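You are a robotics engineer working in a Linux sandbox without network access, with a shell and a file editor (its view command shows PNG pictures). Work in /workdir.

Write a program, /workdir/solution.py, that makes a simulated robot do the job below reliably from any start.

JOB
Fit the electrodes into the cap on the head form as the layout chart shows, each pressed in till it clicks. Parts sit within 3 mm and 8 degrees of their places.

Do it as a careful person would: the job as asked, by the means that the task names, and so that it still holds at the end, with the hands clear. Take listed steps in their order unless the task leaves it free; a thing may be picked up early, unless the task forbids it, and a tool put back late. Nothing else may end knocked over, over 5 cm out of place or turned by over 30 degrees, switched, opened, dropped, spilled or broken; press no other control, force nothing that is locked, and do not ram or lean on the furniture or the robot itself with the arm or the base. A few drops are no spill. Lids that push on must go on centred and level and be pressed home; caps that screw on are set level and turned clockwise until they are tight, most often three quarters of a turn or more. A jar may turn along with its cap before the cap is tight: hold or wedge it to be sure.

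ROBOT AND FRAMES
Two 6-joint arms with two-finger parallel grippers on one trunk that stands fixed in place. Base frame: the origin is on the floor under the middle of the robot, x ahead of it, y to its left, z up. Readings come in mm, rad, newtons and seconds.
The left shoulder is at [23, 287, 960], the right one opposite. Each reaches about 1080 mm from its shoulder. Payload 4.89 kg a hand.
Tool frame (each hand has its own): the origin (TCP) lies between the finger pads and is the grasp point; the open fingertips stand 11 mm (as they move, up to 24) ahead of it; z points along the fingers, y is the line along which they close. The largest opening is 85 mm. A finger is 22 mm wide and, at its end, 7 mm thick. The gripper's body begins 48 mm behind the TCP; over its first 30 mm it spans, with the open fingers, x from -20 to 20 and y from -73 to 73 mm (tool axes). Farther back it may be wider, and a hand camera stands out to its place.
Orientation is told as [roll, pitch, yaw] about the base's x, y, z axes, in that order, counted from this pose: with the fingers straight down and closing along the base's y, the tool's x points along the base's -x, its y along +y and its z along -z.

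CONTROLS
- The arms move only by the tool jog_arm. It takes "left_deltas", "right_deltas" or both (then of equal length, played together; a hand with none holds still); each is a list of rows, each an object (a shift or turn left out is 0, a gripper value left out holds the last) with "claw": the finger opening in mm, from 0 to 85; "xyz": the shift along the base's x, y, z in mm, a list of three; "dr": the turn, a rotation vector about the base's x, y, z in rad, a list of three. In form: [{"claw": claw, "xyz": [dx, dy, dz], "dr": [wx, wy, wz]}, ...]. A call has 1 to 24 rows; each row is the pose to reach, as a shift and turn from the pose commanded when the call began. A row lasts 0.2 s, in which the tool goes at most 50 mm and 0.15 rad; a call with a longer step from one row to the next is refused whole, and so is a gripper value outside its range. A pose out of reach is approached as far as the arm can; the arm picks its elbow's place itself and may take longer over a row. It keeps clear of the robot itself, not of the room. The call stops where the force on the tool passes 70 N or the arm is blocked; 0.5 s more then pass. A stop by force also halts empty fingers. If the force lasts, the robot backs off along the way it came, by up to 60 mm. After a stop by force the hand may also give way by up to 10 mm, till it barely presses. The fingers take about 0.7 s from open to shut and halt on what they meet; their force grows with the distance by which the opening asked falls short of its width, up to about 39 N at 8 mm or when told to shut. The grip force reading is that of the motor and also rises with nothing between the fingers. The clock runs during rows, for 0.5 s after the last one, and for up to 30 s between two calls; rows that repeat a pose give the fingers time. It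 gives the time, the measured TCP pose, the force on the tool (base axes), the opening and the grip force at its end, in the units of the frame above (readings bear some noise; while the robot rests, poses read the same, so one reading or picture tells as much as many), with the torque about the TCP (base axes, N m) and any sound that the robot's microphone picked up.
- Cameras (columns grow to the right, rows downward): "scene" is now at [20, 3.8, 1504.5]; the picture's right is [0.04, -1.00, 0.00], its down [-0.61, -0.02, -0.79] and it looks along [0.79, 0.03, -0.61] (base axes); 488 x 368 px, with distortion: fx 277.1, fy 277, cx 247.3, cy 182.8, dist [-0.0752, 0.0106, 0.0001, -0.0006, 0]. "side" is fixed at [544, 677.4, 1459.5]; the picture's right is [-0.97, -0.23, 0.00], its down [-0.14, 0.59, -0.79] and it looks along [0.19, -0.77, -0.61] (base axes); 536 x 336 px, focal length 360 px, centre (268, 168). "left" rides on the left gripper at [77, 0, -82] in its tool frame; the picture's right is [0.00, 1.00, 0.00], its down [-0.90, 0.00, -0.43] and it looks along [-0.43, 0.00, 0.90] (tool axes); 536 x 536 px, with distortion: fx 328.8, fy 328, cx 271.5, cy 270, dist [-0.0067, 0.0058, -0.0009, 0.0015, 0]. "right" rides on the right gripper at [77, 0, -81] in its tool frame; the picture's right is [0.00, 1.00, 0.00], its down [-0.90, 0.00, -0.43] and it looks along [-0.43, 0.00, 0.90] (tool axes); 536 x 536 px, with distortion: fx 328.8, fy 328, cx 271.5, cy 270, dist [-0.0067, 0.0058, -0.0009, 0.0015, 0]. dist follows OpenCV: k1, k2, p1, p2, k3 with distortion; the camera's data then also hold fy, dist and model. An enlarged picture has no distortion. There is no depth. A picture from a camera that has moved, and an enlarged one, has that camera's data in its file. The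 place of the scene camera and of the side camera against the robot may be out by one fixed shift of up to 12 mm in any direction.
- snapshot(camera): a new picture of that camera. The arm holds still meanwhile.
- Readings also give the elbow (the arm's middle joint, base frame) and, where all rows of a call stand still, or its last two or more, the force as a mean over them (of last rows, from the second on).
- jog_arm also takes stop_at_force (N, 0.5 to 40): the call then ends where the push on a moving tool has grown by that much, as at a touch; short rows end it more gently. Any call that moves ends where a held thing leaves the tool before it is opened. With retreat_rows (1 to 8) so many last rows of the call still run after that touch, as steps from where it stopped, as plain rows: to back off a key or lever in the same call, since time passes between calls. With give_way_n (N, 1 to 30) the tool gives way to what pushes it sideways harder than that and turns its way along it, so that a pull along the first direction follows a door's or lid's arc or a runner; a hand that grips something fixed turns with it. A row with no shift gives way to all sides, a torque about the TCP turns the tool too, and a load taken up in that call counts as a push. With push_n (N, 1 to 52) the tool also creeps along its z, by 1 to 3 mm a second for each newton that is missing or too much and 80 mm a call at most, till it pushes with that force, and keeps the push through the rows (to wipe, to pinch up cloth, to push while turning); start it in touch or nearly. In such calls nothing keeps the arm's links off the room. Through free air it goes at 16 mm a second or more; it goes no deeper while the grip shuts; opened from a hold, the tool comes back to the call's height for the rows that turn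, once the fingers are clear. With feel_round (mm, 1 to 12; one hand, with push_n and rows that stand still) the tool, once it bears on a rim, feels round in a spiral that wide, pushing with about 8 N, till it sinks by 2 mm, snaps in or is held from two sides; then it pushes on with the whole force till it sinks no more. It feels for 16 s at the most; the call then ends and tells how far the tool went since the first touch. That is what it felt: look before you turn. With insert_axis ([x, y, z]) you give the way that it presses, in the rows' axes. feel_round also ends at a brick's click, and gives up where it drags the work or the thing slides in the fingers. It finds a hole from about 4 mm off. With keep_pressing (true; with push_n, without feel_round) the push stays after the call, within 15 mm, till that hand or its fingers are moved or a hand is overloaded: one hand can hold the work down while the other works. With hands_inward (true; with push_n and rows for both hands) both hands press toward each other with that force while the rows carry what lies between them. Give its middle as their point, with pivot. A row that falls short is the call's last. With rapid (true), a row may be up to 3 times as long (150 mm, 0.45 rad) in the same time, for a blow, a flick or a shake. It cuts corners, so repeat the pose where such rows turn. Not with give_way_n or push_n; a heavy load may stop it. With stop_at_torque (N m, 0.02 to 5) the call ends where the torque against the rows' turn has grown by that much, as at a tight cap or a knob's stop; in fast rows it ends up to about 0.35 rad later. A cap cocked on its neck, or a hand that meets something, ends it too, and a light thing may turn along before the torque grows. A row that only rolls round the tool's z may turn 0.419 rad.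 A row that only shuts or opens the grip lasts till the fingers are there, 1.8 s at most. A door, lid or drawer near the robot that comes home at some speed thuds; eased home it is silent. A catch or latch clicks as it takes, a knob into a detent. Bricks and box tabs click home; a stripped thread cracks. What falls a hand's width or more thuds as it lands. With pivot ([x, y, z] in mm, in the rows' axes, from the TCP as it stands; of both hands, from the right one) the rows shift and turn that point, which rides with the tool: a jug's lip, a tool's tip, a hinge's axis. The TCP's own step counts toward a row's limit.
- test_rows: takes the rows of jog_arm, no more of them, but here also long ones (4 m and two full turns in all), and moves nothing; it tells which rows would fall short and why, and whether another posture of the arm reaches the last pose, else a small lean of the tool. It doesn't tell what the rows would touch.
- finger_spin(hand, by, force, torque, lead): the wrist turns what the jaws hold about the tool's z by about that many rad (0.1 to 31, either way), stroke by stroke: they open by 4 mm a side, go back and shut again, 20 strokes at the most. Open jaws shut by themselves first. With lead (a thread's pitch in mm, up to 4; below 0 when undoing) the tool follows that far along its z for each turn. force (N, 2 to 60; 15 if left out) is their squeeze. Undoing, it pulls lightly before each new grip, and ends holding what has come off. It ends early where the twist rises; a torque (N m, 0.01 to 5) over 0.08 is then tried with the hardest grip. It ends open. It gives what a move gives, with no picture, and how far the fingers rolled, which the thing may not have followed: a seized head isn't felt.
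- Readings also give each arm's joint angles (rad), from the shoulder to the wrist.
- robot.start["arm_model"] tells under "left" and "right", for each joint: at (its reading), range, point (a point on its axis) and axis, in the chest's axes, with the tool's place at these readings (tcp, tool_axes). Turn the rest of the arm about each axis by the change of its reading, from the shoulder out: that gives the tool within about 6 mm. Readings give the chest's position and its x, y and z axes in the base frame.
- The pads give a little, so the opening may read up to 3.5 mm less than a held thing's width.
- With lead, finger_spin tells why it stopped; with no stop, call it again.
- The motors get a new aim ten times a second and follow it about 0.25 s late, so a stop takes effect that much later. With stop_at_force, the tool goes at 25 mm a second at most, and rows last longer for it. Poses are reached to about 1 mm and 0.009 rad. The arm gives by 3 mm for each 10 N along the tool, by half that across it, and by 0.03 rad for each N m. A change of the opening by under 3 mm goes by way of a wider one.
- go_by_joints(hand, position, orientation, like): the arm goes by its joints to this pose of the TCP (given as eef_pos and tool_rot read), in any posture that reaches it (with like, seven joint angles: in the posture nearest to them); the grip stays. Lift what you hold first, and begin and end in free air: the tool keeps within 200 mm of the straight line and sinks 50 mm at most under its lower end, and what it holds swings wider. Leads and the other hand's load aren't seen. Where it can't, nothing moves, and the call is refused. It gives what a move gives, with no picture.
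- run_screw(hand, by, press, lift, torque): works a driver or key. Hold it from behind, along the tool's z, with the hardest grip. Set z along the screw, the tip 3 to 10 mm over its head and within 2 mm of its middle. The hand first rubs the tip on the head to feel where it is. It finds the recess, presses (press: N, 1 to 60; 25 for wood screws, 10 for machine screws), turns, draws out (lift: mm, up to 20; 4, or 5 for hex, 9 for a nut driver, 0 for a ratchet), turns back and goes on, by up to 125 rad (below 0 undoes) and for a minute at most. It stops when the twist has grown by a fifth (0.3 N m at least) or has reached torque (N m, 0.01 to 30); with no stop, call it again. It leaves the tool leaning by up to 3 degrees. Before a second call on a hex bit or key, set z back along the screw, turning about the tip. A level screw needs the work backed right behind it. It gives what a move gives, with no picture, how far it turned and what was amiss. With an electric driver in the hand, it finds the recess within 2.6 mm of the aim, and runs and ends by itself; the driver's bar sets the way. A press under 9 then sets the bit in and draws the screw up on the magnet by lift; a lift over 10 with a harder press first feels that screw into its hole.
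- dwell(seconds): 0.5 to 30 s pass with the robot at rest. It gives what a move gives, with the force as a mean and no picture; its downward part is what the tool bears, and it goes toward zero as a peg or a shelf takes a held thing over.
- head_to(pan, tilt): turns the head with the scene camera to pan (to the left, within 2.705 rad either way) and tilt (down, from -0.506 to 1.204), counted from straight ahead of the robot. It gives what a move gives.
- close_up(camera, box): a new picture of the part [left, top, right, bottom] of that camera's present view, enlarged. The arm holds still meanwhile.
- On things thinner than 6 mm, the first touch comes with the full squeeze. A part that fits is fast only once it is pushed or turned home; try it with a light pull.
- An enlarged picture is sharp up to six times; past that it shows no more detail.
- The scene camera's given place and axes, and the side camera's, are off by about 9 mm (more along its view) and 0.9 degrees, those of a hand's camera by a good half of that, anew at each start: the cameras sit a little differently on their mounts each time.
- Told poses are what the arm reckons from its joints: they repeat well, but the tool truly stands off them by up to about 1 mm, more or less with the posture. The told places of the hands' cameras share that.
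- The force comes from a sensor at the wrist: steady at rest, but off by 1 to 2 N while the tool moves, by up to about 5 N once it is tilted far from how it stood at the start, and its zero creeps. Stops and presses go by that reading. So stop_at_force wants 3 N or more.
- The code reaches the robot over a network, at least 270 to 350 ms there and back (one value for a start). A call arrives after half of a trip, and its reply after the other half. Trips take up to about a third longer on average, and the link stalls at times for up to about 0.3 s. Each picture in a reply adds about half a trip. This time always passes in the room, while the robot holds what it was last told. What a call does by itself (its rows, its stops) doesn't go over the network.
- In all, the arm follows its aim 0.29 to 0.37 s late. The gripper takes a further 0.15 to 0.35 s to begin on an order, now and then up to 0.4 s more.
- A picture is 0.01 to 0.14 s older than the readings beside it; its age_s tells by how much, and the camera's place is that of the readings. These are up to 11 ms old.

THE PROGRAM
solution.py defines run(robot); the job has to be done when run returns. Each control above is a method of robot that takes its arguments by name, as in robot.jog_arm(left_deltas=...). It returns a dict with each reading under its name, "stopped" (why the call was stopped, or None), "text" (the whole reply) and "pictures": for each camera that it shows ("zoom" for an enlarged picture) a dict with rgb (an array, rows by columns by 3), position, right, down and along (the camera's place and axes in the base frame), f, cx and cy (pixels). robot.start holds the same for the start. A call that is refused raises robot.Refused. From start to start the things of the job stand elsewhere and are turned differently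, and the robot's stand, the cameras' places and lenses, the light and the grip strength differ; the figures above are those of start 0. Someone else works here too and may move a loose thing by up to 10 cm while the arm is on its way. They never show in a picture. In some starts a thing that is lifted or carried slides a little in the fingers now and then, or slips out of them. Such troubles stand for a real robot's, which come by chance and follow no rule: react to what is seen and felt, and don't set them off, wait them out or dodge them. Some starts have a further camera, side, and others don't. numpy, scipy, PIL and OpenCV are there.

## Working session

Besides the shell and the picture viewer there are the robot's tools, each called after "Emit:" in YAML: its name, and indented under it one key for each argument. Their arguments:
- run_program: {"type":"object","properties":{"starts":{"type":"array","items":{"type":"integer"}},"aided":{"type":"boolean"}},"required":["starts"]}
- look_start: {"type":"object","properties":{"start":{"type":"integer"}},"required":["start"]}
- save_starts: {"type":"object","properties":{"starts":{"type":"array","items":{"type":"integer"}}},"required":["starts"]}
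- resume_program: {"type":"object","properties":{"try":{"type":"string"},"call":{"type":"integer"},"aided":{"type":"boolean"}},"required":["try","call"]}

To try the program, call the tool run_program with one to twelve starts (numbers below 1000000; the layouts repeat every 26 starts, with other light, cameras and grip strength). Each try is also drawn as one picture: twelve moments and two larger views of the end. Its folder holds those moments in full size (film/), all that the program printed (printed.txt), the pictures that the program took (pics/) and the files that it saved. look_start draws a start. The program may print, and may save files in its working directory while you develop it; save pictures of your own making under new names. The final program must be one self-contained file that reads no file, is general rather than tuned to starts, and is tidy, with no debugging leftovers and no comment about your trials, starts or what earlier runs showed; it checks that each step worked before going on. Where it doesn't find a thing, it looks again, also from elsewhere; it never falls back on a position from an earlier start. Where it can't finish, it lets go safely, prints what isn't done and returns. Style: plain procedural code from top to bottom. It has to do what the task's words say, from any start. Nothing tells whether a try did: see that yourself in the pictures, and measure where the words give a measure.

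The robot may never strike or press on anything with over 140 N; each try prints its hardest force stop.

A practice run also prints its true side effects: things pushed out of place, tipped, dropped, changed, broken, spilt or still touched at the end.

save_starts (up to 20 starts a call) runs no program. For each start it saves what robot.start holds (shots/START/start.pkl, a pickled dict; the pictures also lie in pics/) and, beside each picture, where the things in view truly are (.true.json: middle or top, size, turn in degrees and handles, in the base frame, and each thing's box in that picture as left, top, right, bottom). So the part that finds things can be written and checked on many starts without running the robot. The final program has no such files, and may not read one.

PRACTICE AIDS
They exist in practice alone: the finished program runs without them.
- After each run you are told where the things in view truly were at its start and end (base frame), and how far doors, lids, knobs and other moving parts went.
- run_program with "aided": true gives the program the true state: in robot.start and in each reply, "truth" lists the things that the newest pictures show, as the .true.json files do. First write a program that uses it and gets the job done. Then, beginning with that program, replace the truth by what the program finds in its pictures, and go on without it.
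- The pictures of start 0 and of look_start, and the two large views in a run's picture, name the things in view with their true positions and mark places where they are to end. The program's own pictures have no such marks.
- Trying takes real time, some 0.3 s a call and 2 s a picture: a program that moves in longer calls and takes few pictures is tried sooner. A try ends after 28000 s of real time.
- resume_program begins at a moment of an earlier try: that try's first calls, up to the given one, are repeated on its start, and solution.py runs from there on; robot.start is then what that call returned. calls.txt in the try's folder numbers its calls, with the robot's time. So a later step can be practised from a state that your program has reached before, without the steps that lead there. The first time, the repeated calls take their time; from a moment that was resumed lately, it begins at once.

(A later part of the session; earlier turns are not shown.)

```bash
cd /workdir && ls && ls src tmp runs && cat tmp/build.sh && cat src/a_model.py
```

```text
pics
runs
shots
solution.py
src
start0
tmp
runs:
002_start1
004_start0
005_start0
006_start0
007_start17
007_start4
007_start8

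src:
a_model.py
b_see.py
c_test1.py
dbg.py

tmp:
a.png
b.png
base.py
build.sh
col.py
fit1.pkl
fit1.py
geo.py
kin0.py
m0.png
m1.png
mont.py
t1.py
t2.py
u.py
cd /workdir; cat src/a_model.py src/b_see.py "$@" src/dbg.py > solution.py; python3 -c "import ast;ast.parse(open('solution.py').read())"
"""Fit the coloured electrodes into the cap on the head form, as the layout chart shows.

The head form and the chart are found with the scene camera. Each hand's camera is then
calibrated on the cap's holders, the chart is read and the table is searched. One by one the
electrodes are inspected, gripped, measured in the fingers and pressed in till they click.
One that lies, or that no hand can take straight to its holder, is first stood on a free spot.

Lengths are in mm, angles in rad and forces in N. A pose is (position, rotation matrix) in the
base frame. All that is known about the room is kept in one dict, `world`.
"""
import cv2
import numpy as np
from scipy.ndimage import distance_transform_edt, map_coordinates
from scipy.optimize import least_squares
from scipy.spatial.transform import Rotation

# ---------------------------------------------------------------- dimensions

AHEAD, LEFT, UP = np.eye(3)
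SIDE = {"left": 1, "right": -1}
FINGERS_DOWN = np.diag([-1.0, 1.0, -1.0])
UPPER_ARM, FOREARM, WRIST_ASIDE, WRIST_LINK, TOOL_LENGTH = 425.0, 392.0, 134.0, 100.0, 242.0
MAX_STRETCH = 810.0
PAD_HALF_WIDTH, PAD_TIP = 11.0, 24.0
CAMERA_PLACE = np.array([77.0, 0.0, -81.55])
CAMERA_AXES = Rotation.from_euler("YZ", [-0.4448, np.pi / 2]).as_matrix()

# An electrode is told by the middle of its coloured body and its axis, from the pin to the top.
BODY_RADIUS, BODY_HALF, PIN_LENGTH = 8.5, 9.0, 9.0
BODY_PROFILE = ((9.0, 7.4), (7.8, 8.5), (-8.2, 8.5), (-9.0, 7.7))

# The head's frame: origin on the middle holder, x away from the face. Sites are (row, column).
NOMINAL_TABLE, HEAD_HEIGHT, RACK_HEIGHT = 720.0, 233.4, 15.0
CAP = (np.array([0.0, 0.0, -77.7]), np.array([93.5, 74.5, 66.0]))
FACE = (np.array([-6.0, 0.0, -120.0]), np.array([94.0, 76.0, 100.0]))
RIM_RADIUS, BORE_RADIUS, CHAMFER, HOLDER_LENGTH = 9.82, 5.15, 1.2, 12.0
QUARTER = {(0, 0): (0.0, 0.0, 0.0, 0.0, 0.0, 1.0),
           (1, 0): (38.5, 0.0, -5.3, 0.274, 0.0, 0.962),
           (2, 0): (72.2, 0.0, -20.9, 0.566, 0.0, 0.824),
           (0, 1): (0.0, 35.6, -7.0, 0.0, 0.386, 0.922),
           (1, 1): (37.4, 34.9, -12.2, 0.273, 0.387, 0.881),
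           (0, 2): (0.0, 65.3, -26.8, 0.0, 0.728, 0.686),
           (1, 2): (34.2, 63.9, -31.8, 0.259, 0.724, 0.640)}
SITES = [(-2, 0)] + [(row, col) for row in (-1, 0, 1) for col in (2, 1, 0, -1, -2)] + [(2, 0)]
NAMES = "Fz FC4 FC2 FCz FC1 FC3 C4 C2 Cz C1 C3 CP4 CP2 CPz CP1 CP3 Pz".split()
HOLDERS, NORMALS = np.hsplit(np.array(
    [np.multiply(QUARTER[abs(row), abs(col)], [np.sign(row), np.sign(col), 1] * 2)
     for row, col in SITES]), 2)

# The chart's frame: origin on its middle disc, x up the leaning board, z out of its face.
CHART_LEAN, CHART_HEIGHT = 0.51, 140.5
CHART_PITCH = np.array([49.8, 47.2])
CHART_LOW, CHART_HIGH = np.array([-159.0, -277.0]), np.array([141.0, 143.0])
DISCS = np.c_[SITES * CHART_PITCH, np.zeros(len(SITES))]

# Hue from, hue to, least and most saturation, in a picture balanced on the table's wood.
WOOD_TINT = np.array([1.26, 1.0, 0.70])
COLOURS = {"red": (-15, 11, 0.48, 1), "orange": (11, 26, 0.62, 1), "yellow": (33, 60, 0.59, 1),
           "green": (70, 165, 0.28, 1), "blue": (200, 245, 0.40, 1)}
WOOD = (22, 38, 0.27, 0.59)

# The table is mapped in square cells, from a corner at the robot's right.
MAP_CORNER, MAP_CELL, MAP_SHAPE = np.array([200.0, -900.0]), 2.0, (500, 900)


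# ---------------------------------------------------------------- geometry

def norm(vectors):
    return np.linalg.norm(vectors, axis=-1)


def unit(vectors):
    return vectors / np.maximum(norm(vectors), 1e-9)[..., None]


def turn(rotation_vectors):
    return Rotation.from_rotvec(rotation_vectors).as_matrix()


def turn_between(start, end):
    """The shortest turn that takes one direction to another."""
    normal = np.cross(start, end)
    return turn(unit(normal) * np.arctan2(norm(normal), (start * end).sum(-1))[..., None])


def to_base(pose, points):
    return pose[0] + points @ pose[1].T


def to_local(pose, points):
    return (points - pose[0]) @ pose[1]


def round_about(axis, count):
    """Evenly spread unit vectors at right angles to an axis."""
    first = unit(np.cross(axis, LEFT if abs(axis[1]) < 0.9 else AHEAD))
    angles = np.arange(count)[:, None] * 2 * np.pi / count
    return first * np.cos(angles) + np.cross(axis, first) * np.sin(angles)


def ellipsoid_distance(points, ellipsoid):
    scaled = (points - ellipsoid[0]) / ellipsoid[1]
    return norm(scaled) * (norm(scaled) - 1) / np.maximum(norm(scaled / ellipsoid[1]), 1e-9)


def box_distance(points, low, high):
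    outside = np.maximum(np.subtract(low, points), np.subtract(points, high))
    return norm(np.maximum(outside, 0)) + np.minimum(outside.max(-1), 0)


# ---------------------------------------------------------------- the arm's reach and clearance
# A posture is the arm's heading, its wrist's place out and up from the shoulder, and the
# tool's pitch, lean and spin. Straight lines between postures stay within reach.

def shoulder(hand):
    return np.array([60.0, 420.0 * SIDE[hand], 960.0])


def to_postures(hand, positions, rotations):
    rotations = np.reshape(rotations, (-1, 3, 3))
    wrist = positions - TOOL_LENGTH * rotations[:, :, 2] - shoulder(hand)
    radius = np.maximum(norm(wrist[:, :2]), WRIST_ASIDE + 1)
    heading = np.arctan2(wrist[:, 1], wrist[:, 0]) + np.arcsin(SIDE[hand] * WRIST_ASIDE / radius)
    local = turn(-heading[:, None] * UP) @ rotations @ FINGERS_DOWN
    pitch = -np.arctan2(local[:, 0, 2], local[:, 2, 2])
    lean = -np.arcsin(np.clip(local[:, 1, 2], -1, 1))
    spin = np.arctan2(local[:, 1, 0], local[:, 1, 1])
    out = np.sqrt(radius ** 2 - WRIST_ASIDE ** 2) - WRIST_LINK * np.cos(pitch)
    return np.c_[heading, out, wrist[:, 2] - WRIST_LINK * np.sin(pitch), pitch, lean, spin]


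def from_postures(hand, postures):
    """The tool's positions and rotations, and points along the forearm and wrist."""
    heading, out, up, pitch, lean, spin = postures.T[:, :, None]
    outward = np.cos(heading) * AHEAD + np.sin(heading) * LEFT
    inward = SIDE[hand] * np.cross(outward, UP)
    first = shoulder(hand) + out * outward + up * UP
    second = first + WRIST_ASIDE * inward
    third = second + WRIST_LINK * (np.cos(pitch) * outward + np.sin(pitch) * UP)
    stretch = np.hypot(out, up)
    cosine = (FOREARM ** 2 + stretch ** 2 - UPPER_ARM ** 2) / (2 * FOREARM * stretch)
    slope = np.arctan2(up, out) - np.arccos(np.clip(cosine, -1, 1))
    to_elbow = -np.cos(slope) * outward - np.sin(slope) * UP
    links = [first + to_elbow * length for length in (0, 80, 160, 240, 320)]
    links += [(first + second) / 2, second, third]
    rotations = (turn(heading * UP) @ turn(-pitch * LEFT) @ turn(lean * AHEAD)
                 @ turn(spin * UP) @ FINGERS_DOWN)
    return third + TOOL_LENGTH * rotations[:, :, 2], rotations, np.stack(links, 1)


def strain(postures):
    """A cost for coming near the arm's limits; infinite beyond them."""
    heading, out, up, pitch, lean, spin = postures.T
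    stretch = np.hypot(out, up)
    allowed = ((stretch < MAX_STRETCH) & (out > 200) & (abs(heading) < 1.5) & (pitch > -0.95)
               & (pitch < 1.25) & (abs(lean) < 1.15) & (abs(spin) < 2.85))
    cost = np.maximum(stretch - 770, 0) / 40 + 0.3 * (pitch ** 2 + lean ** 2) + 0.04 * spin ** 2
    return np.where(allowed, cost, np.inf)


def tool_spheres(opening):
    """Spheres (x, y, z, radius) in the tool's frame round the gripper and its camera."""
    tip = PAD_TIP - 13 * (opening / 85) ** 2.3
    finger = [(x, 3.5, z, 4.5) for x in (-7.5, 0, 7.5) for z in (-3.5, -10, -18)]
    finger += [(-3, 8, -14, 7), (3, 8, -14, 7), (0, 9, -25, 11), (0, 12, -36, 14),
               (-9, 8, -46, 13), (9, 8, -46, 13), (0, 22, -52, 16)]
    spheres = [(x, side * (opening / 2 + y), tip + z, radius)
               for side in (-1, 1) for x, y, z, radius in finger]
    spheres += [(0, -50, -70, 25), (0, 50, -70, 25), (0, 0, -85, 46), (0, 0, -120, 48),
                (0, 0, -160, 50), (0, 0, -200, 54), (82, 0, -93, 36), (52, 0, -115, 32)]
    return np.array(spheres, float)


def body_spheres(hand, postures, opening, held=None):
    positions, rotations, links = from_postures(hand, postures)
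    spheres = tool_spheres(opening)
    if held is not None:
        spheres = np.vstack([spheres, np.r_[held["centre"] - 5 * held["axis"], 15]])
    centres = positions[:, None] + spheres[:, :3] @ rotations.transpose(0, 2, 1)
    return np.concatenate([centres, links], 1), np.r_[spheres[:, 3], [70] * links.shape[1]]


def map_cells(points):
    cells = np.rint((points[..., :2] - MAP_CORNER) / MAP_CELL).astype(int)
    return tuple(np.clip(cells[..., i], 0, MAP_SHAPE[i] - 1) for i in (0, 1))


def head_distance(world, points):
    """The distance from the head form with its nose and foot plate, without the holders."""
    local = to_local(world["head"], points)
    return np.min([ellipsoid_distance(local, CAP), ellipsoid_distance(local, FACE),
                   norm(local - [-96, 0, -135]) - 22,
                   box_distance(local, [-88, -78, -240], [88, 78, -226])], 0)


def chart_distance(world, points):
    """The distance from the chart and all that is behind it."""
    if world["chart"] is None:
        return np.full(points.shape[:-1], np.inf)
    local = to_local(world["chart"], points)
    return box_distance(local, [-400, CHART_LOW[1], -400], [*CHART_HIGH, 0])


def clearance(world, hand, postures, opening, held=None, ignore_site=None, ignore_loose=None):
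    """For each posture: the arm's least distance from any thing, and from the table top."""
    centres, radii = body_spheres(hand, postures, opening, held)
    height = centres[..., 2] - world["table"]
    above_racks = np.maximum(height - RACK_HEIGHT, 0)
    distance = np.hypot(world["room"][map_cells(centres)], above_racks)
    other = "left" if hand == "right" else "right"
    idle = body_spheres(other, to_postures(other, *world["pose"][other]), 85)
    balls = [(centre, radius + 15) for centre, radius in zip(idle[0][0], idle[1]) if radius > 20]
    balls += [(one["centre"], 13) for one in world["loose"] if one is not ignore_loose]
    if world["head"] is not None:
        distance = np.min([distance, head_distance(world, centres),
                           chart_distance(world, centres)], 0)
        for site in range(len(SITES)):
            lifts = [] if site == ignore_site else [-7, 9] if site in world["fitted"] else [-7]
            balls += [(to_base(world["head"], HOLDERS[site] + lift * NORMALS[site]), 11.5)
                      for lift in lifts]
    for centre, radius in balls:
        distance = np.minimum(distance, norm(centres - centre) - radius)
    return (distance - radii).min(1), (height - radii).min(1)


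def sample_path(corners, step):
    """Postures along straight lines between corners, no part moving much over a step."""
    path = [corners[:1]]
    for start, end in zip(corners, corners[1:]):
        count = int(norm((end - start) * [800, 1, 1, 300, 300, 150]) / step) + 1
        path.append(np.linspace(start, end, count + 1)[1:])
    return np.vstack(path)


def plan_path(world, hand, goal):
    """The shortest clear path to a posture: straight, or by raised and drawn-in corners."""
    start = to_postures(hand, *world["pose"][hand])[0]

    def raised(posture, lift, draw):
        up = min(posture[2] + lift, 560)
        out = min(posture[1] - draw, np.sqrt((MAX_STRETCH - 10) ** 2 - up ** 2))
        return np.r_[posture[0], max(out, 220), up, posture[3:]]

    def length(corners):
        return norm(np.diff(from_postures(hand, sample_path(corners, 60))[0], axis=0)).sum()

    routes = [[]]
    for lift in (0, 50, 110, 190, 290):
        for draw in (0, 70, 160):
            first, last = raised(start, lift, draw), raised(goal, lift, draw)
            top = max(start[2], goal[2]) + lift
            routes += [[first], [last], [first, last], [raised((start + goal) / 2, lift, draw)],
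                       [raised(start, top - start[2], draw), raised(goal, top - goal[2], draw)]]
    for corners in sorted((np.array([start, *route, goal]) for route in routes), key=length):
        path = sample_path(corners, 14)
        gaps = np.minimum(*clearance(world, hand, path, world["opening"][hand], world["held"][hand]))
        steps = np.arange(len(path))
        needed = np.minimum(gaps[0] - 2 + steps, gaps[-1] - 2 + steps[::-1])
        if (gaps > np.minimum(needed, 20)).all():
            return path
    return None


# ---------------------------------------------------------------- moving

def read_pose(reading, hand):
    turned = Rotation.from_euler("xyz", reading[f"{hand}_tool_rot"]).as_matrix()
    return np.array(reading[f"{hand}_eef_pos"], float), turned @ FINGERS_DOWN


def follow(world, hand, poses, opening=None, **options):
    """Take the tool through poses, a row each. False if it was stopped or fell short."""
    for first in range(0, len(poses), 20):
        chunk = poses[first:first + 20]
        position, rotation = world["pose"][hand]
        rows = [{"xyz": (place - position).tolist(),
                 "dr": Rotation.from_matrix(turned @ rotation.T).as_rotvec().tolist()}
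                for place, turned in chunk]
        if opening is not None:
            rows[0]["claw"] = world["opening"][hand] = float(opening)
        reading = world["robot"].jog_arm(**{f"{hand}_deltas": rows}, **options)
        world["reading"] = reading
        world["sounds"] += str(reading.get("heard") or "").replace(",", " ").split()
        if reading["stopped"] or "out of reach" in reading["text"]:
            world["pose"][hand] = read_pose(reading, hand)
            return False
        world["pose"][hand] = chunk[-1]
    return True


def move_straight(world, hand, position, rotation, step=25.0, rest=1, **options):
    start, turned = world["pose"][hand]
    swing = Rotation.from_matrix(rotation @ turned.T).as_rotvec()
    count = int(max(norm(position - start) / step, norm(swing) / 0.1)) + 1
    poses = [(start + (position - start) * part, turn(swing * part) @ turned)
             for part in np.arange(1, count + 1) / count]
    return follow(world, hand, poses + poses[-1:] * rest, **options)


def shift(world, hand, offset, **options):
    position, rotation = world["pose"][hand]
    return move_straight(world, hand, position + offset, rotation, **options)


def set_fingers(world, hand, opening):
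    follow(world, hand, [world["pose"][hand]] * 3, opening)
    world["opening"][hand] = max(opening, world["reading"][f"{hand}_grip_width"])


def travel(world, hand, goal):
    """Go through free air to a posture. False if there is no way or the move was stopped."""
    path = plan_path(world, hand, goal)
    if path is None:
        return False
    positions, rotations, _ = from_postures(hand, path)
    swings = Rotation.from_matrix(rotations[1:] @ rotations[:-1].transpose(0, 2, 1)).magnitude()
    rows = np.r_[0, np.cumsum(np.maximum(norm(np.diff(positions, axis=0)) / 38, swings / 0.125))]
    times = np.linspace(0, rows[-1], int(rows[-1]) + 2)[1:]
    postures = np.array([np.interp(times, rows, column) for column in path.T]).T
    poses = list(zip(*from_postures(hand, postures)[:2]))
    return follow(world, hand, poses + poses[-1:])


def park(world, hand):
    """Take a hand up and to its own side, clear of the table and of the scene camera's view."""
    heading = 0.3 * SIDE[hand]
    goal = np.array([heading, 270, 470, 0, 0, -heading])
    if norm(world["pose"][hand][0] - from_postures(hand, goal[None])[0][0]) < 10:
        return True
    return travel(world, hand, goal)


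def take_turn(world, hand):
    """Get the other hand out of this hand's way."""
    return park(world, "left" if hand == "right" else "right")
```

```bash
cd /workdir && cat src/b_see.py
```

```text
# ---------------------------------------------------------------- pictures
# A view is a picture without distortion, with its camera's pose, focal length and centre.

def project(view, points):
    local = to_local(view["pose"], points)
    return view["centre"] + view["f"] * local[..., :2] / np.maximum(local[..., 2:], 1.0)


def pixel_rays(view, pixels):
    flat = (pixels - view["centre"]) / view["f"]
    return unit(np.concatenate([flat, np.ones_like(flat[..., :1])], -1) @ view["pose"][1].T)


def at_height(view, pixels, height):
    rays, origin = pixel_rays(view, pixels), view["pose"][0]
    return origin + rays * (height - origin[2:]) / np.minimum(rays[..., 2:], -1e-3)


def pixels_per_mm(view, point):
    return view["f"] / max(to_local(view["pose"], point)[2], 1.0)


def sample(image, pixels, outside=0.0):
    return map_coordinates(image.astype(np.float32), [pixels[..., 1], pixels[..., 0]],
                           order=1, cval=outside)


def colour_masks(image):
    hue, saturation, value = cv2.split(cv2.cvtColor(cv2.GaussianBlur(image, (0, 0), 0.7),
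                                                    cv2.COLOR_RGB2HSV))
    hue = (hue + 60) % 360 - 60
    vivid = saturation * value > 0.05
    return {name: vivid & (hue > low) & (hue <= high) & (saturation > least) & (saturation <= most)
            for name, (low, high, least, most) in {**COLOURS, "wood": WOOD}.items()}


def mounted(told, mount):
    return to_base(told, mount[:3]), told[1] @ turn(mount[3:])


def hand_camera(world, hand):
    """The pose that a hand's camera has now."""
    tool = world["pose"][hand]
    return mounted((to_base(tool, CAMERA_PLACE), tool[1] @ CAMERA_AXES), world["mount"][hand])


def make_view(world, camera, picture):
    image = picture["rgb"].astype(np.float32) / 255
    if picture.get("dist") is not None:
        lens = np.array([[picture["f"], 0, picture["cx"]], [0, picture["f"], picture["cy"]], [0, 0, 1]])
        real = lens.copy()
        real[1, 1] = picture.get("fy", picture["f"])
        image = cv2.undistort(image, real, np.array(picture["dist"], float), None, lens)
    axes = np.array([picture["right"], picture["down"], picture["along"]], float).T
    told = np.array(picture["position"], float), Rotation.from_matrix(axes).as_matrix()
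    return {"camera": camera, "image": image * world["gain"][camera], "told": told,
            "pose": mounted(told, world["mount"][camera]), "f": picture["f"],
            "centre": np.array([picture["cx"], picture["cy"]], float)}


def balance(world, view):
    """Set a camera's colour gains so that the table's wood has its usual tint."""
    hue, saturation, value = cv2.split(cv2.cvtColor(view["image"], cv2.COLOR_RGB2HSV))
    wood = (hue > 15) & (hue < 55) & (saturation > 0.25) & (saturation < 0.62)
    wood &= (value > 0.25) & (value < 0.95)
    if wood.mean() > 0.05:
        tint = np.median(view["image"][wood], 0)
        gain = (WOOD_TINT * tint[1] / tint).astype(np.float32)
        world["gain"][view["camera"]] = world["gain"][view["camera"]] * gain
        view["image"] = view["image"] * gain


def look(world, camera, target=None, radius=None):
    """Take a picture; with a target, an enlarged one of the given radius round it."""
    if target is None:
        view = make_view(world, camera, world["robot"].snapshot(camera=camera)["pictures"][camera])
        balance(world, view)
        world["wide"][camera] = view
    else:
        wide = dict(world["wide"][camera])
        if camera in SIDE:
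            wide["pose"] = hand_camera(world, camera)
        size = np.array(wide["image"].shape[1::-1])
        half = np.clip(radius * pixels_per_mm(wide, target), size[1] / 12, size[1] / 2) * size / size[1]
        middle = np.clip(project(wide, target), half, size - half)
        box = [int(round(edge)) for edge in np.r_[middle - half, middle + half]]
        picture = world["robot"].close_up(camera=camera, box=box)["pictures"]["zoom"]
        view = make_view(world, camera, picture)
    if camera in SIDE:
        rotation = view["told"][1] @ CAMERA_AXES.T
        world["pose"][camera] = view["told"][0] - rotation @ CAMERA_PLACE, rotation
    view["grey"] = view["image"].mean(2)
    view["masks"] = colour_masks(view["image"])
    return view


def blobs(view):
    """The coloured patches in a view, as (colour, middle pixel, area)."""
    found = []
    for colour in COLOURS:
        mask = cv2.morphologyEx(view["masks"][colour].astype(np.uint8), cv2.MORPH_OPEN, np.ones((3, 3)))
        _, _, stats, middles = cv2.connectedComponentsWithStats(mask)
        found += [(colour, middle, area) for middle, area in zip(middles[1:], stats[1:, 4])]
    return found


def find_edges(image, pixels, normals, reach):
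    """Where the image falls most steeply along each normal, and by how much."""
    steps = np.arange(-reach - 1, reach + 1.01, 0.25)
    profile = sample(image, pixels[:, None] + normals[:, None] * steps[:, None], np.nan)
    fall, steps = np.nan_to_num(profile[:, :-8] - profile[:, 8:]), steps[4:-4]
    peak, height = fall.argmax(1), fall.max(1)
    weight = np.maximum(fall - 0.6 * height[:, None], 0) * (abs(steps - steps[peak, None]) < 2)
    offset = weight @ steps / np.maximum(weight.sum(1), 1e-9)
    inside = (peak > 0) & (peak < len(steps) - 1)
    return pixels + normals * offset[:, None], height * inside


def in_sight(world, origins, targets, margin, chart=True):
    """Whether straight lines pass the head form, and the chart, with some margin."""
    parts = np.linspace(0.0, 1.0, 40)[:, None, None]
    points = np.atleast_2d(targets) * (1 - parts) + np.atleast_2d(origins) * parts
    distance = head_distance(world, points)
    if chart:
        distance = np.minimum(distance, chart_distance(world, points))
    return distance.min(0) > margin


def viewpoints(world, hand, target, distances, max_slant):
    """Reachable, clear postures whose camera looks down at a target; with costs and sight lines."""
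    slants = [slant for slant in (0.2, 0.4, 0.6, 0.8) if slant <= max_slant]
    sights = np.vstack([-UP] + [np.sin(slant) * round_about(UP, 10) - np.cos(slant) * UP
                                for slant in slants])
    positions, rotations, lines = [], [], []
    for ray in (unit(np.array([-0.1, 0, 1])), unit(np.array([-0.45, 0, 1]))):
        for spin in np.arange(-6, 6) * np.pi / 6:
            level = turn(spin * UP) @ FINGERS_DOWN
            turned = turn_between(level @ ray, sights) @ level
            for distance in distances:
                positions.append(target - distance * sights - turned @ CAMERA_PLACE)
                rotations.append(turned)
                lines.append(distance * sights)
    postures = to_postures(hand, np.vstack(positions), np.vstack(rotations))
    reachable = np.isfinite(strain(postures))
    postures, lines = postures[reachable], np.vstack(lines)[reachable]
    clear = np.minimum(*clearance(world, hand, postures, 85)) > 30
    return postures[clear], strain(postures[clear]), lines[clear]


def go_and_see(world, hand, target, distances, avoid=None):
    """Bring a hand's camera as nearly straight over a point of the table as can be."""
    postures, costs, lines = viewpoints(world, hand, target, distances, 0.8)
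    now = to_postures(hand, *world["pose"][hand])[0]
    costs = costs + 8 * np.arccos(-unit(lines)[:, 2]) + norm(lines) / 100
    costs += 0.2 * abs(postures[:, 5] - now[5])
    costs += 20 * ~in_sight(world, target - lines, target, 0)
    costs += 5 * ~in_sight(world, target - lines, target, 14)
    for line in avoid or []:
        costs += 4 * (unit(lines) @ line > 0.99)
    if not len(postures) or not take_turn(world, hand):
        return False
    return any(travel(world, hand, postures[index]) for index in np.argsort(costs)[:3])


# ---------------------------------------------------------------- the head form

def level_pose(position, yaw):
    return np.array(position, float), turn(yaw * UP)


def yaw_of(pose):
    return np.arctan2(pose[1][1, 0], pose[1][0, 0])


def match_head(view, head, reach):
    """Draw the head form at a pose, and find the shift at which the drawing fits the picture."""
    ring = round_about(UP, 16)
    ball = np.vstack([ring * np.cos(angle) + UP * np.sin(angle) for angle in np.linspace(-1.4, 1.4, 11)])
    shapes = [(FACE[0] + ball * FACE[1] * 0.92, 0.6), (CAP[0] + ball[80:] * CAP[1], 0.15)]
    eye = to_local(head, view["pose"][0])
    for site in np.argsort(-norm(HOLDERS - eye)):
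        top, normal = HOLDERS[site], NORMALS[site]
        ring, facing = round_about(normal, 16), unit(eye - top) @ normal
        rim = top + RIM_RADIUS * ring
        if facing > -0.3:
            shapes.append((np.vstack([rim, rim - HOLDER_LENGTH * normal]), 0.5))
        if facing > 0:
            shapes += [(rim, 0.75), (top - CHAMFER * normal + BORE_RADIUS * ring, 0.2)]
    shapes = [(project(view, to_base(head, points)), shade) for points, shade in shapes]
    pixels = np.vstack([outline for outline, _ in shapes])
    size = np.array(view["grey"].shape[::-1])
    low = np.maximum(np.floor(pixels.min(0)), 0).astype(int)
    high = np.minimum(np.ceil(pixels.max(0)), size).astype(int)
    if (high - low).min() < 0.6 * np.ptp(pixels, axis=0).min():
        return -1.0, np.zeros(2)
    drawing = np.zeros((high - low)[::-1] * 2, np.float32)
    for outline, shade in shapes:
        corners = np.rint(((outline - low) * 2 + 0.5) * 16).astype(np.int32)
        cv2.fillConvexPoly(drawing, cv2.convexHull(corners), shade, cv2.LINE_8, 4)
    mask = cv2.resize(np.float32(drawing > 0), None, fx=0.5, fy=0.5, interpolation=cv2.INTER_AREA) > 0.9
    drawing = cv2.resize(np.where(drawing > 0, drawing, np.float32(0.45)), None, fx=0.5, fy=0.5,
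                         interpolation=cv2.INTER_AREA)
    scale = pixels_per_mm(view, head[0])
    pad = int(reach * scale) + 1
    window = np.pad(view["grey"], pad, mode="edge")[low[1]:high[1] + 2 * pad, low[0]:high[0] + 2 * pad]
    window, drawing = (cv2.GaussianBlur(image, (0, 0), max(1.2 * scale, 0.7))
                       - cv2.GaussianBlur(image, (0, 0), 12 * scale) for image in (window, drawing))
    window += np.random.default_rng(0).normal(0, 0.01, window.shape).astype(np.float32)
    scores = cv2.matchTemplate(window, drawing, cv2.TM_CCOEFF_NORMED, mask=np.float32(mask))
    _, score, _, best = cv2.minMaxLoc(np.nan_to_num(scores, posinf=-1, neginf=-1))
    return score, np.array(best, float) - pad


def search_head(view, guesses, reach):
    """Match each guessed pose, and give the (score, pose) that result, the best first."""
    results = []
    for head in guesses:
        score, offset = match_head(view, head, reach)
        results.append((score, (at_height(view, project(view, head[0]) + offset, head[0][2]), head[1])))
    return sorted(results, key=lambda result: -result[0])


def fit_holders(view, head, sites, reaches, may_turn=True):
    """Fit the head's pose to the edges of the holders' rims and bores; with the share that fits."""
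    eye = to_local(head, view["pose"][0])
    points, outward, signs = [], [], []
    for site in sites:
        top, normal = HOLDERS[site], NORMALS[site]
        if unit(eye - top) @ normal > 0.45:
            ring = round_about(normal, 32)
            far = ring[ring @ unit(eye - top) < 0.05]
            points += [top + RIM_RADIUS * far, top - CHAMFER * normal + BORE_RADIUS * ring]
            outward += [np.cross(normal, far), np.cross(normal, ring)]
            signs += [1] * len(far) + [-1] * len(ring)
    if not points:
        return head, 0.0
    points, tangents = np.vstack(points), np.vstack(outward) * np.array(signs)[:, None]
    grey, scale = cv2.GaussianBlur(view["grey"], (0, 0), 0.8), pixels_per_mm(view, head[0])

    def moved(change):
        return head[0] + change[:3], turn(change[3:] / 60 * may_turn) @ head[1]

    def misfit(change):
        return ((project(view, to_base(moved(change), points[good])) - edges[good]) * normals[good]).sum(1)

    change = np.zeros(6)
    for reach in reaches:
        pixels = project(view, to_base(moved(change), points))
        along = unit(project(view, to_base(moved(change), points + 0.1 * tangents)) - pixels)
        normals = np.c_[-along[:, 1], along[:, 0]]
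        edges, strength = find_edges(grey, pixels, normals, max(reach * scale, 2.0))
        good = strength > 0.25 * np.percentile(strength, 80)
        if good.sum() < 20:
            return head, 0.0
        change = least_squares(lambda x: np.r_[misfit(x), 0.1 * x], change, loss="cauchy", f_scale=0.5).x
    shown = sample(np.ones_like(grey), pixels) > 0
    return moved(change), (abs(misfit(change)) < max(0.2 * scale, 0.5)).sum() / max(shown.sum(), 1)


def faces_backward(view, head):
    """The holders are symmetrical, but their white labels are on the side of the face."""
    forward = unit(np.cross(NORMALS, LEFT))
    before, behind = (sample(view["grey"], project(view, to_base(head, HOLDERS - 10 * NORMALS + 15 * way)))
                      for way in (forward, -forward))
    return behind.mean() > 1.25 * before.mean()


def find_head(world):
    """Find the head form with the scene camera, turning it to either side if need be."""
    height = NOMINAL_TABLE + HEAD_HEIGHT
    for aim in (None, (0.0, 0.7), (0.6, 0.7), (-0.6, 0.7)):
        if aim:
            world["robot"].head_to(pan=aim[0], tilt=aim[1])
        guesses = [level_pose((x, y, height), np.arctan2(y, x) + yaw) for x in range(500, 1200, 160)
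                   for y in range(-560, 561, 160) for yaw in (-0.9, -0.45, 0, 0.45, 0.9)]
        matches, tried = search_head(look(world, "scene"), guesses, 90), []
        for _, (place, _) in matches:
            if len(tried) == 4 or any(norm(place - other) < 120 for other in tried):
                continue
            tried.append(place)
            view = look(world, "scene", place - 70 * UP, 160)
            facing = np.arctan2(place[1], place[0])
            guesses = [level_pose(place, facing + yaw) for yaw in np.arange(-1.4, 1.41, 0.07)]
            score, head = search_head(view, guesses, 50)[0]
            note("scene head", score, head[0], yaw_of(head))
            if score > 0.55:
                world["head"] = head
                return True
    return False


def calibrate(world, hand):
    """Look at the cap from several sides, and solve for the camera's mount and the head's pose."""
    postures, costs, lines = viewpoints(world, hand, world["head"][0] - 15 * UP, (200, 260, 340), 0.6)
    if not len(postures) or not take_turn(world, hand):
        return False
    rotations = from_postures(hand, postures)[1]
    traits = np.c_[2 * rotations[:, :, 2], rotations[:, :, 0]]
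    costs = 0.1 * costs + norm(lines) / 400
    novelty = 2.0 + unit(lines) @ -UP - abs(postures[:, 5])
    seen = []
    for _ in range(9):
        index = np.argmax(novelty - costs)
        difference = norm(traits - traits[index])
        novelty = np.minimum(novelty, difference) if seen else difference
        costs[difference < 0.2] += 2
        if not travel(world, hand, postures[index]):
            continue
        if not seen:
            look(world, hand)
        view = look(world, hand, world["head"][0] - 15 * UP, 100)
        yaws = np.arange(-0.12, 0.13, 0.03) if not seen else [0]
        guesses = [level_pose(world["head"][0], yaw_of(world["head"]) + yaw) for yaw in yaws]
        score, head = search_head(view, guesses, 40)[0]
        head, share = fit_holders(view, head, range(len(SITES)), (3, 2, 1.5, 1, 0.6))
        note("calib", hand, score, share, head[0], yaw_of(head))
        if share < 0.5:
            continue
        if not seen:
            world["head"] = level_pose(head[0], yaw_of(head))
        seen.append((view["told"], to_local(view["pose"], to_base(head, HOLDERS))))
        if len(seen) == 6:
            break
    if len(seen) < 4:
        return False

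    def misfit(values):
        holders = to_base(level_pose(values[6:9], values[9]), HOLDERS)
        errors = [to_base(mounted(told, values[:6]), points) - holders for told, points in seen]
        return np.r_[np.ravel(errors), values[:6] * [0.1, 0.1, 0.1, 30, 30, 30]]

    result = least_squares(misfit, np.r_[np.zeros(6), world["head"][0], yaw_of(world["head"])], x_scale="jac")
    note("mount", hand, result.x[:3], result.x[3:6] * 100, result.x[6:], np.sqrt(np.mean(result.fun ** 2)))
    if np.sqrt(np.mean(result.fun ** 2)) > 1.0:
        return False
    world["mount"][hand] = result.x[:6]
    world["head"] = world["head_for"][hand] = level_pose(result.x[6:9], result.x[9])
    world["table"] = result.x[8] - HEAD_HEIGHT
    return True


# ---------------------------------------------------------------- the chart

def chart_axes(yaws):
    return turn(np.multiply.outer(yaws, UP)) @ turn((CHART_LEAN - np.pi / 2) * LEFT)


def find_chart(world, view):
    """The chart's pose that puts its discs on coloured patches and the gaps between them on paper."""
    coloured = np.any([view["masks"][colour] for colour in COLOURS], 0)
    coloured = cv2.morphologyEx(coloured.astype(np.uint8), cv2.MORPH_CLOSE, np.ones((3, 3)))
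    spots = (DISCS[:, None] + 14 * round_about(UP, 6)).reshape(-1, 3)
    gaps = np.array([(row, col, 0) for row in np.arange(-2.5, 3) for col in np.arange(-2.5, 3)])
    gaps = gaps * np.r_[CHART_PITCH, 0]
    not_paper = coloured | view["masks"]["wood"]
    axes = chart_axes(yaw_of(world["head"]) + np.arange(-0.9, 0.91, 0.05))
    patches = [pixel for _, pixel, area in blobs(view) if area > 0.15 * (40 * view["f"] / 1300) ** 2]
    best = (0.0, None)
    for pixel in patches:
        for disc in DISCS:
            anchor = at_height(view, pixel, world["table"] + CHART_HEIGHT + disc[0] * np.cos(CHART_LEAN))
            if norm(anchor - world["head"][0]) < 650:
                origins = anchor - axes @ disc
                on, off = (project(view, origins[:, None] + points @ axes.transpose(0, 2, 1))
                           for points in (spots, gaps))
                scores = sample(coloured, on).sum(1) / 6 - sample(not_paper, off).sum(1)
                if scores.max() > best[0]:
                    best = scores.max(), (origins[scores.argmax()], axes[scores.argmax()])
    return best
```

```bash
cd /workdir && cat src/c_test1.py src/dbg.py tmp/u.py
```

```text
def new_world(robot):
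    cameras = ("scene", *SIDE)
    return {"robot": robot, "reading": robot.start, "sounds": [],
            "pose": {hand: read_pose(robot.start, hand) for hand in SIDE},
            "opening": dict.fromkeys(SIDE, 85.0), "held": dict.fromkeys(SIDE),
            "mount": {camera: np.zeros(6) for camera in cameras},
            "gain": {camera: np.ones(3, np.float32) for camera in cameras}, "wide": {},
            "table": NOMINAL_TABLE, "head": None, "head_for": {}, "chart": None,
            "free": np.zeros(MAP_SHAPE, bool), "room": np.zeros(MAP_SHAPE),
            "layout": {}, "fitted": set(), "loose": []}

def run(robot):
    world = new_world(robot)
    for hand in SIDE: note(park(world, hand))
    if not find_head(world): return
    view = look(world, "scene", to_base(world["head"], np.array([200, 80, -90])), 330)
    score, world["chart"] = find_chart(world, view)
    note("chart", score, world["chart"][0], yaw_of(world["chart"]))
    for hand in SIDE:
        note(calibrate(world, hand))
        for y in (0, 200):
            note(go_and_see(world, hand, to_base(world["head"], np.array([-160 + 1.1 * y, y * SIDE[hand], -220])), (330, 400)))
            view = look(world, hand)
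            score, chart = find_chart(world, view)
            if chart: note("chart", score, chart[0], yaw_of(chart))
    park(world, "right")


# ---- development only
import pickle, time, traceback
LOG, NOTES = [], []
def note(*a):
    f=lambda x: np.array2string(np.asarray(x),precision=2,suppress_small=True,separator=',') if isinstance(x,(np.ndarray,float,np.floating)) else str(x)
    NOTES.append('%d '%len(LOG)+' '.join(f(x) for x in a))
class Recorder:
    def __init__(s,r): s.r=r; s.start=r.start; s.Refused=r.Refused; s.world=None
    def __getattr__(s,name):
        def f(**kw):
            r=getattr(s.r,name)(**kw)
            e={k:v for k,v in r.items() if k!='pictures'}; e['call']=name; e['args']=kw
            e['pics']={c:{**p,'rgb':None} for c,p in r.get('pictures',{}).items()}
            if s.world: e['world']=pickle.dumps({k:v for k,v in s.world.items() if k not in('robot','reading','wide','free','room')})
            LOG.append(e)
            if r.get('stopped') or r.get('heard') or 'out of reach' in r['text']: note('   >>',name,r.get('stopped'),r.get('heard'),[l for l in r['text'].split('\n') if 'out of reach' in l])
            return r
        return f
_run,_new=run,new_world
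def new_world(robot):
    robot.world=_new(robot); return robot.world
def run(robot):
    rec=Recorder(robot); t=time.time(); c=time.process_time()
    try: _run(rec)
    except Exception:
        note(traceback.format_exc()); raise
    finally:
        note('real',time.time()-t,'cpu',time.process_time()-c)
        pickle.dump(LOG,open('log.pkl','wb')); open('notes.txt','w').write('\n'.join(NOTES)+'\n')
        if rec.world: pickle.dump({k:v for k,v in rec.world.items() if k not in('robot','wide')},open('world.pkl','wb'))
import numpy as np, cv2, json, glob, os
def load(path):
    path=path.replace('.png','')
    c=json.load(open(path+'.json'))
    for k in ('position','right','down','along','dist'):
        if k in c: c[k]=np.array(c[k],float)
    c['rgb']=cv2.imread(path+'.png')[...,::-1].copy()
    return c
def ray(c,u,v):
    K=np.array([[c['f'],0,c['cx']],[0,c.get('fy',c['f']),c['cy']],[0,0,1]])
    x,y=cv2.undistortPoints(np.array([[[u,v]]],float),K,c.get('dist',np.zeros(5)))[0,0]
    d=c['right']*x+c['down']*y+c['along']
    return d/np.linalg.norm(d)
def tri(obs):
    A=np.zeros((3,3));b=np.zeros(3)
    for c,u,v in obs:
        d=ray(c,u,v);M=np.eye(3)-np.outer(d,d);A+=M;b+=M@c['position']
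    return np.linalg.solve(A,b)
def save(name,im): cv2.imwrite('/workdir/tmp/'+name+'.png',np.ascontiguousarray(im[...,::-1]))
def mont(ims,n,size=None):
    if size: ims=[cv2.resize(i,size,interpolation=cv2.INTER_AREA) for i in ims]
    ims=list(ims)+[np.zeros_like(ims[0])]*((-len(ims))%n)
    return np.vstack([np.hstack(ims[i:i+n]) for i in range(0,len(ims),n)])
import pickle
def loadlog(d):
    L=pickle.load(open(d+'/log.pkl','rb'))
    for e in L:
        for c,p in e['pics'].items(): p['rgb']=cv2.imdecode(p['rgb'],1)
    return L
def runlog(d):
    L=pickle.load(open(d+'/log.pkl','rb'))
    fs=sorted(f for f in glob.glob(d+'/pics/*.png') if not os.path.basename(f).startswith('000_'))
    fs.sort(key=lambda f:int(os.path.basename(f).split('_')[0]))
    P=[(i+1,e,p) for i,e in enumerate(L) for p in e['pics'].values()]
    assert len(P)==len(fs),(len(P),len(fs))
    for (i,e,p),f in zip(P,fs): p['file']=f
    return L,{i:(e,p) for i,e,p in P}
def pic(P,i):
    e,p=P[i]; p=dict(p); p['rgb']=cv2.imread(p['file'])[...,::-1].copy(); return p
def view(S,P,i,w=None):
    e,_=P[i]; w=w or pickle.loads(e['world']); c=e['args']['camera']
    v=S.make_view(w,c,pic(P,i))
    if e['call']=='snapshot': S.balance(w,v)
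    v['grey']=v['image'].mean(2); v['masks']=S.colour_masks(v['image']); return w,v
def u8(v): return np.clip(v['image']*255,0,255).astype(np.uint8)
def lab(im,t):
    im=np.ascontiguousarray(im); cv2.putText(im,str(t),(5,28),0,.9,(255,255,0),2); return im
```

View /workdir/start0/pics/000_scene.png

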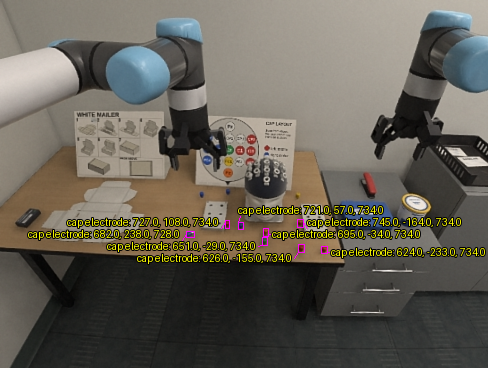

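```bash
cd /workdir && cat runs/007_start8/notes.txt | cut -c1-160; ls runs/007_start8 runs/007_start8/pics | head -80; cat shots/0/pics/*scene*.true.json | head -c 1500; ls shots/0 shots/0/pics
```

```text
1 True
2 True
4 scene head 0.66 [744.11,253.83,953.4 ] -0.02
5 chart 10.82 [975.  ,479.96,860.5 ] 0.13
8 calib left 0.39 0.24 [759.27,270.78,952.07] 0.01
12 calib left 0.64 0.87 [725.56,270.87,956.9 ] 0.
15 calib left 0.76 0.87 [724.5 ,270.59,957.42] 0.
17 calib left 0.73 0.9 [729.65,267.64,951.57] 0.
20 calib left 0.59 0.95 [720.61,273.89,951.94] 0.
22 calib left 0.81 0.9 [722.62,272.06,956.38] 0.
25 calib left 0.73 0.86 [727.23,272.01,956.81] 0.
25 mount left [0.01,2.48,4.14] [-0.46, 0.02,-0.28] [725.08,270.76,951.89,  0.  ] 0.2
25 True
26 True
28 True
29 chart 1.14 [948.26,493.76,858.99] 0.05
35 calib right 0.58 0.95 [730.72,277.63,949.36] -0.
37    >> jog_arm None None ['right hand out of reach, approached as far as the arm can: row 10 (row 10: the arm would meet the other arm; short by 37.0 mm and 0
41 calib right 0.76 0.96 [724.84,271.84,943.59] 0.
43 calib right 0.55 0.96 [728.2 ,265.08,945.57] -0.
46 calib right 0.75 0.95 [720.35,274.12,945.95] 0.
48 calib right 0.78 0.93 [726.79,275.91,944.94] 0.
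51 calib right 0.75 0.94 [728.57,269.64,944.36] 0.
51 mount right [-1.5 ,-2.  ,-7.79] [ 0.66, 0.17,-0.16] [725.45,270.69,951.92,  0.  ] 0.2
51 True
52 True
53 chart 1.94 [712.84,-62.47,859.02] 0.05
54 True
55 chart 2.29 [ 827.04,-161.5 , 859.02] -0.35
56 real 119.02 cpu 5.83
runs/007_start8:
calls.txt
film
film.png
log.pkl
notes.txt
pics
printed.txt
solution.py
world.pkl

runs/007_start8/pics:
000_left.json
000_left.png
000_right.json
000_right.png
000_scene.json
000_scene.png
000_side.json
000_side.png
004_scene.json
004_scene.png
005_zoom.json
005_zoom.png
006_zoom.json
006_zoom.png
009_left.json
009_left.png
010_zoom.json
010_zoom.png
014_left.json
014_left.png
015_zoom.json
015_zoom.png
019_zoom.json
019_zoom.png
022_zoom.json
022_zoom.png
026_zoom.json
026_zoom.png
029_zoom.json
029_zoom.png
033_zoom.json
033_zoom.png
036_left.json
036_left.png
038_left.json
038_left.png
045_right.json
045_right.png
046_zoom.json
046_zoom.png
055_zoom.json
055_zoom.png
057_zoom.json
057_zoom.png
061_zoom.json
061_zoom.png
064_zoom.json
064_zoom.png
068_zoom.json
068_zoom.png
070_right.json
070_right.png
073_right.json
073_right.png
{"time_s": 0.0, "things": [{"name": "cap electrode", "centre": [695.0, -34.0, 734.0], "size": [17.0, 17.0, 27.0], "yaw": -45.0, "tilt": 0, "foot_top_z": [720.0, 747.0], "box": [263, 228, 268, 236]}, {"name": "cap electrode", "centre": [900.0, -172.0, 734.0], "size": [17.0, 17.0, 27.0], "yaw": 95.0, "tilt": 0, "foot_top_z": [720.0, 747.0]}, {"name": "cap electrode", "centre": [651.0, -29.0, 734.0], "size": [17.0, 17.0, 27.0], "yaw": -134.0, "tilt": 0, "foot_top_z": [720.0, 747.0], "box": [262, 237, 267, 245]}, {"name": "cap electrode", "centre": [745.0, -164.0, 734.0], "size": [17.0, 17.0, 27.0], "yaw": 142.0, "tilt": 0, "foot_top_z": [720.0, 747.0], "box":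 [297, 219, 303, 227]}, {"name": "cap electrode", "centre": [626.0, -155.0, 734.0], "size": [17.0, 17.0, 27.0], "yaw": -22.0, "tilt": 0, "foot_top_z": [720.0, 747.0], "box": [298, 244, 304, 252]}, {"name": "cap electrode", "centre": [727.0, 108.0, 734.0], "size": [17.0, 17.0, 27.0], "yaw": -174.0, "tilt": 0, "foot_top_z": [720.0, 747.0], "box": [225, 220, 229, 228]}, {"name": "cap electrode", "centre": [624.0, -233.0, 734.0], "size": [17.0, 17.0, 27.0], "yaw": -8.0, "tilt": 0, "foot_top_z": [720.0, 747.0], "box": [321, 246, 327, 253]}, {"name": "cap electrode", "centre": [911.0, 122.0, 734.0], "size": [17.0, 17.0, 27.0], "yaw": 47.0, "tilt": 0, "foot_top_z": [720.0, 747.0]}, {"name": "cap electrode", "centre": [682.0, 238.0, 728.0], "size": [17.0, 17.0, 27.0], "yaw": 36.0, "tilt": 90, "foot_top_z": [718.0, 738.0], "box": [18shots/0:
pics
start.pkl

shots/0/pics:
000_left.json
000_left.png
000_left.true.json
000_right.json
000_right.png
000_right.true.json
000_scene.json
000_scene.png
000_scene.true.json
000_side.json
000_side.png
000_side.true.json
```

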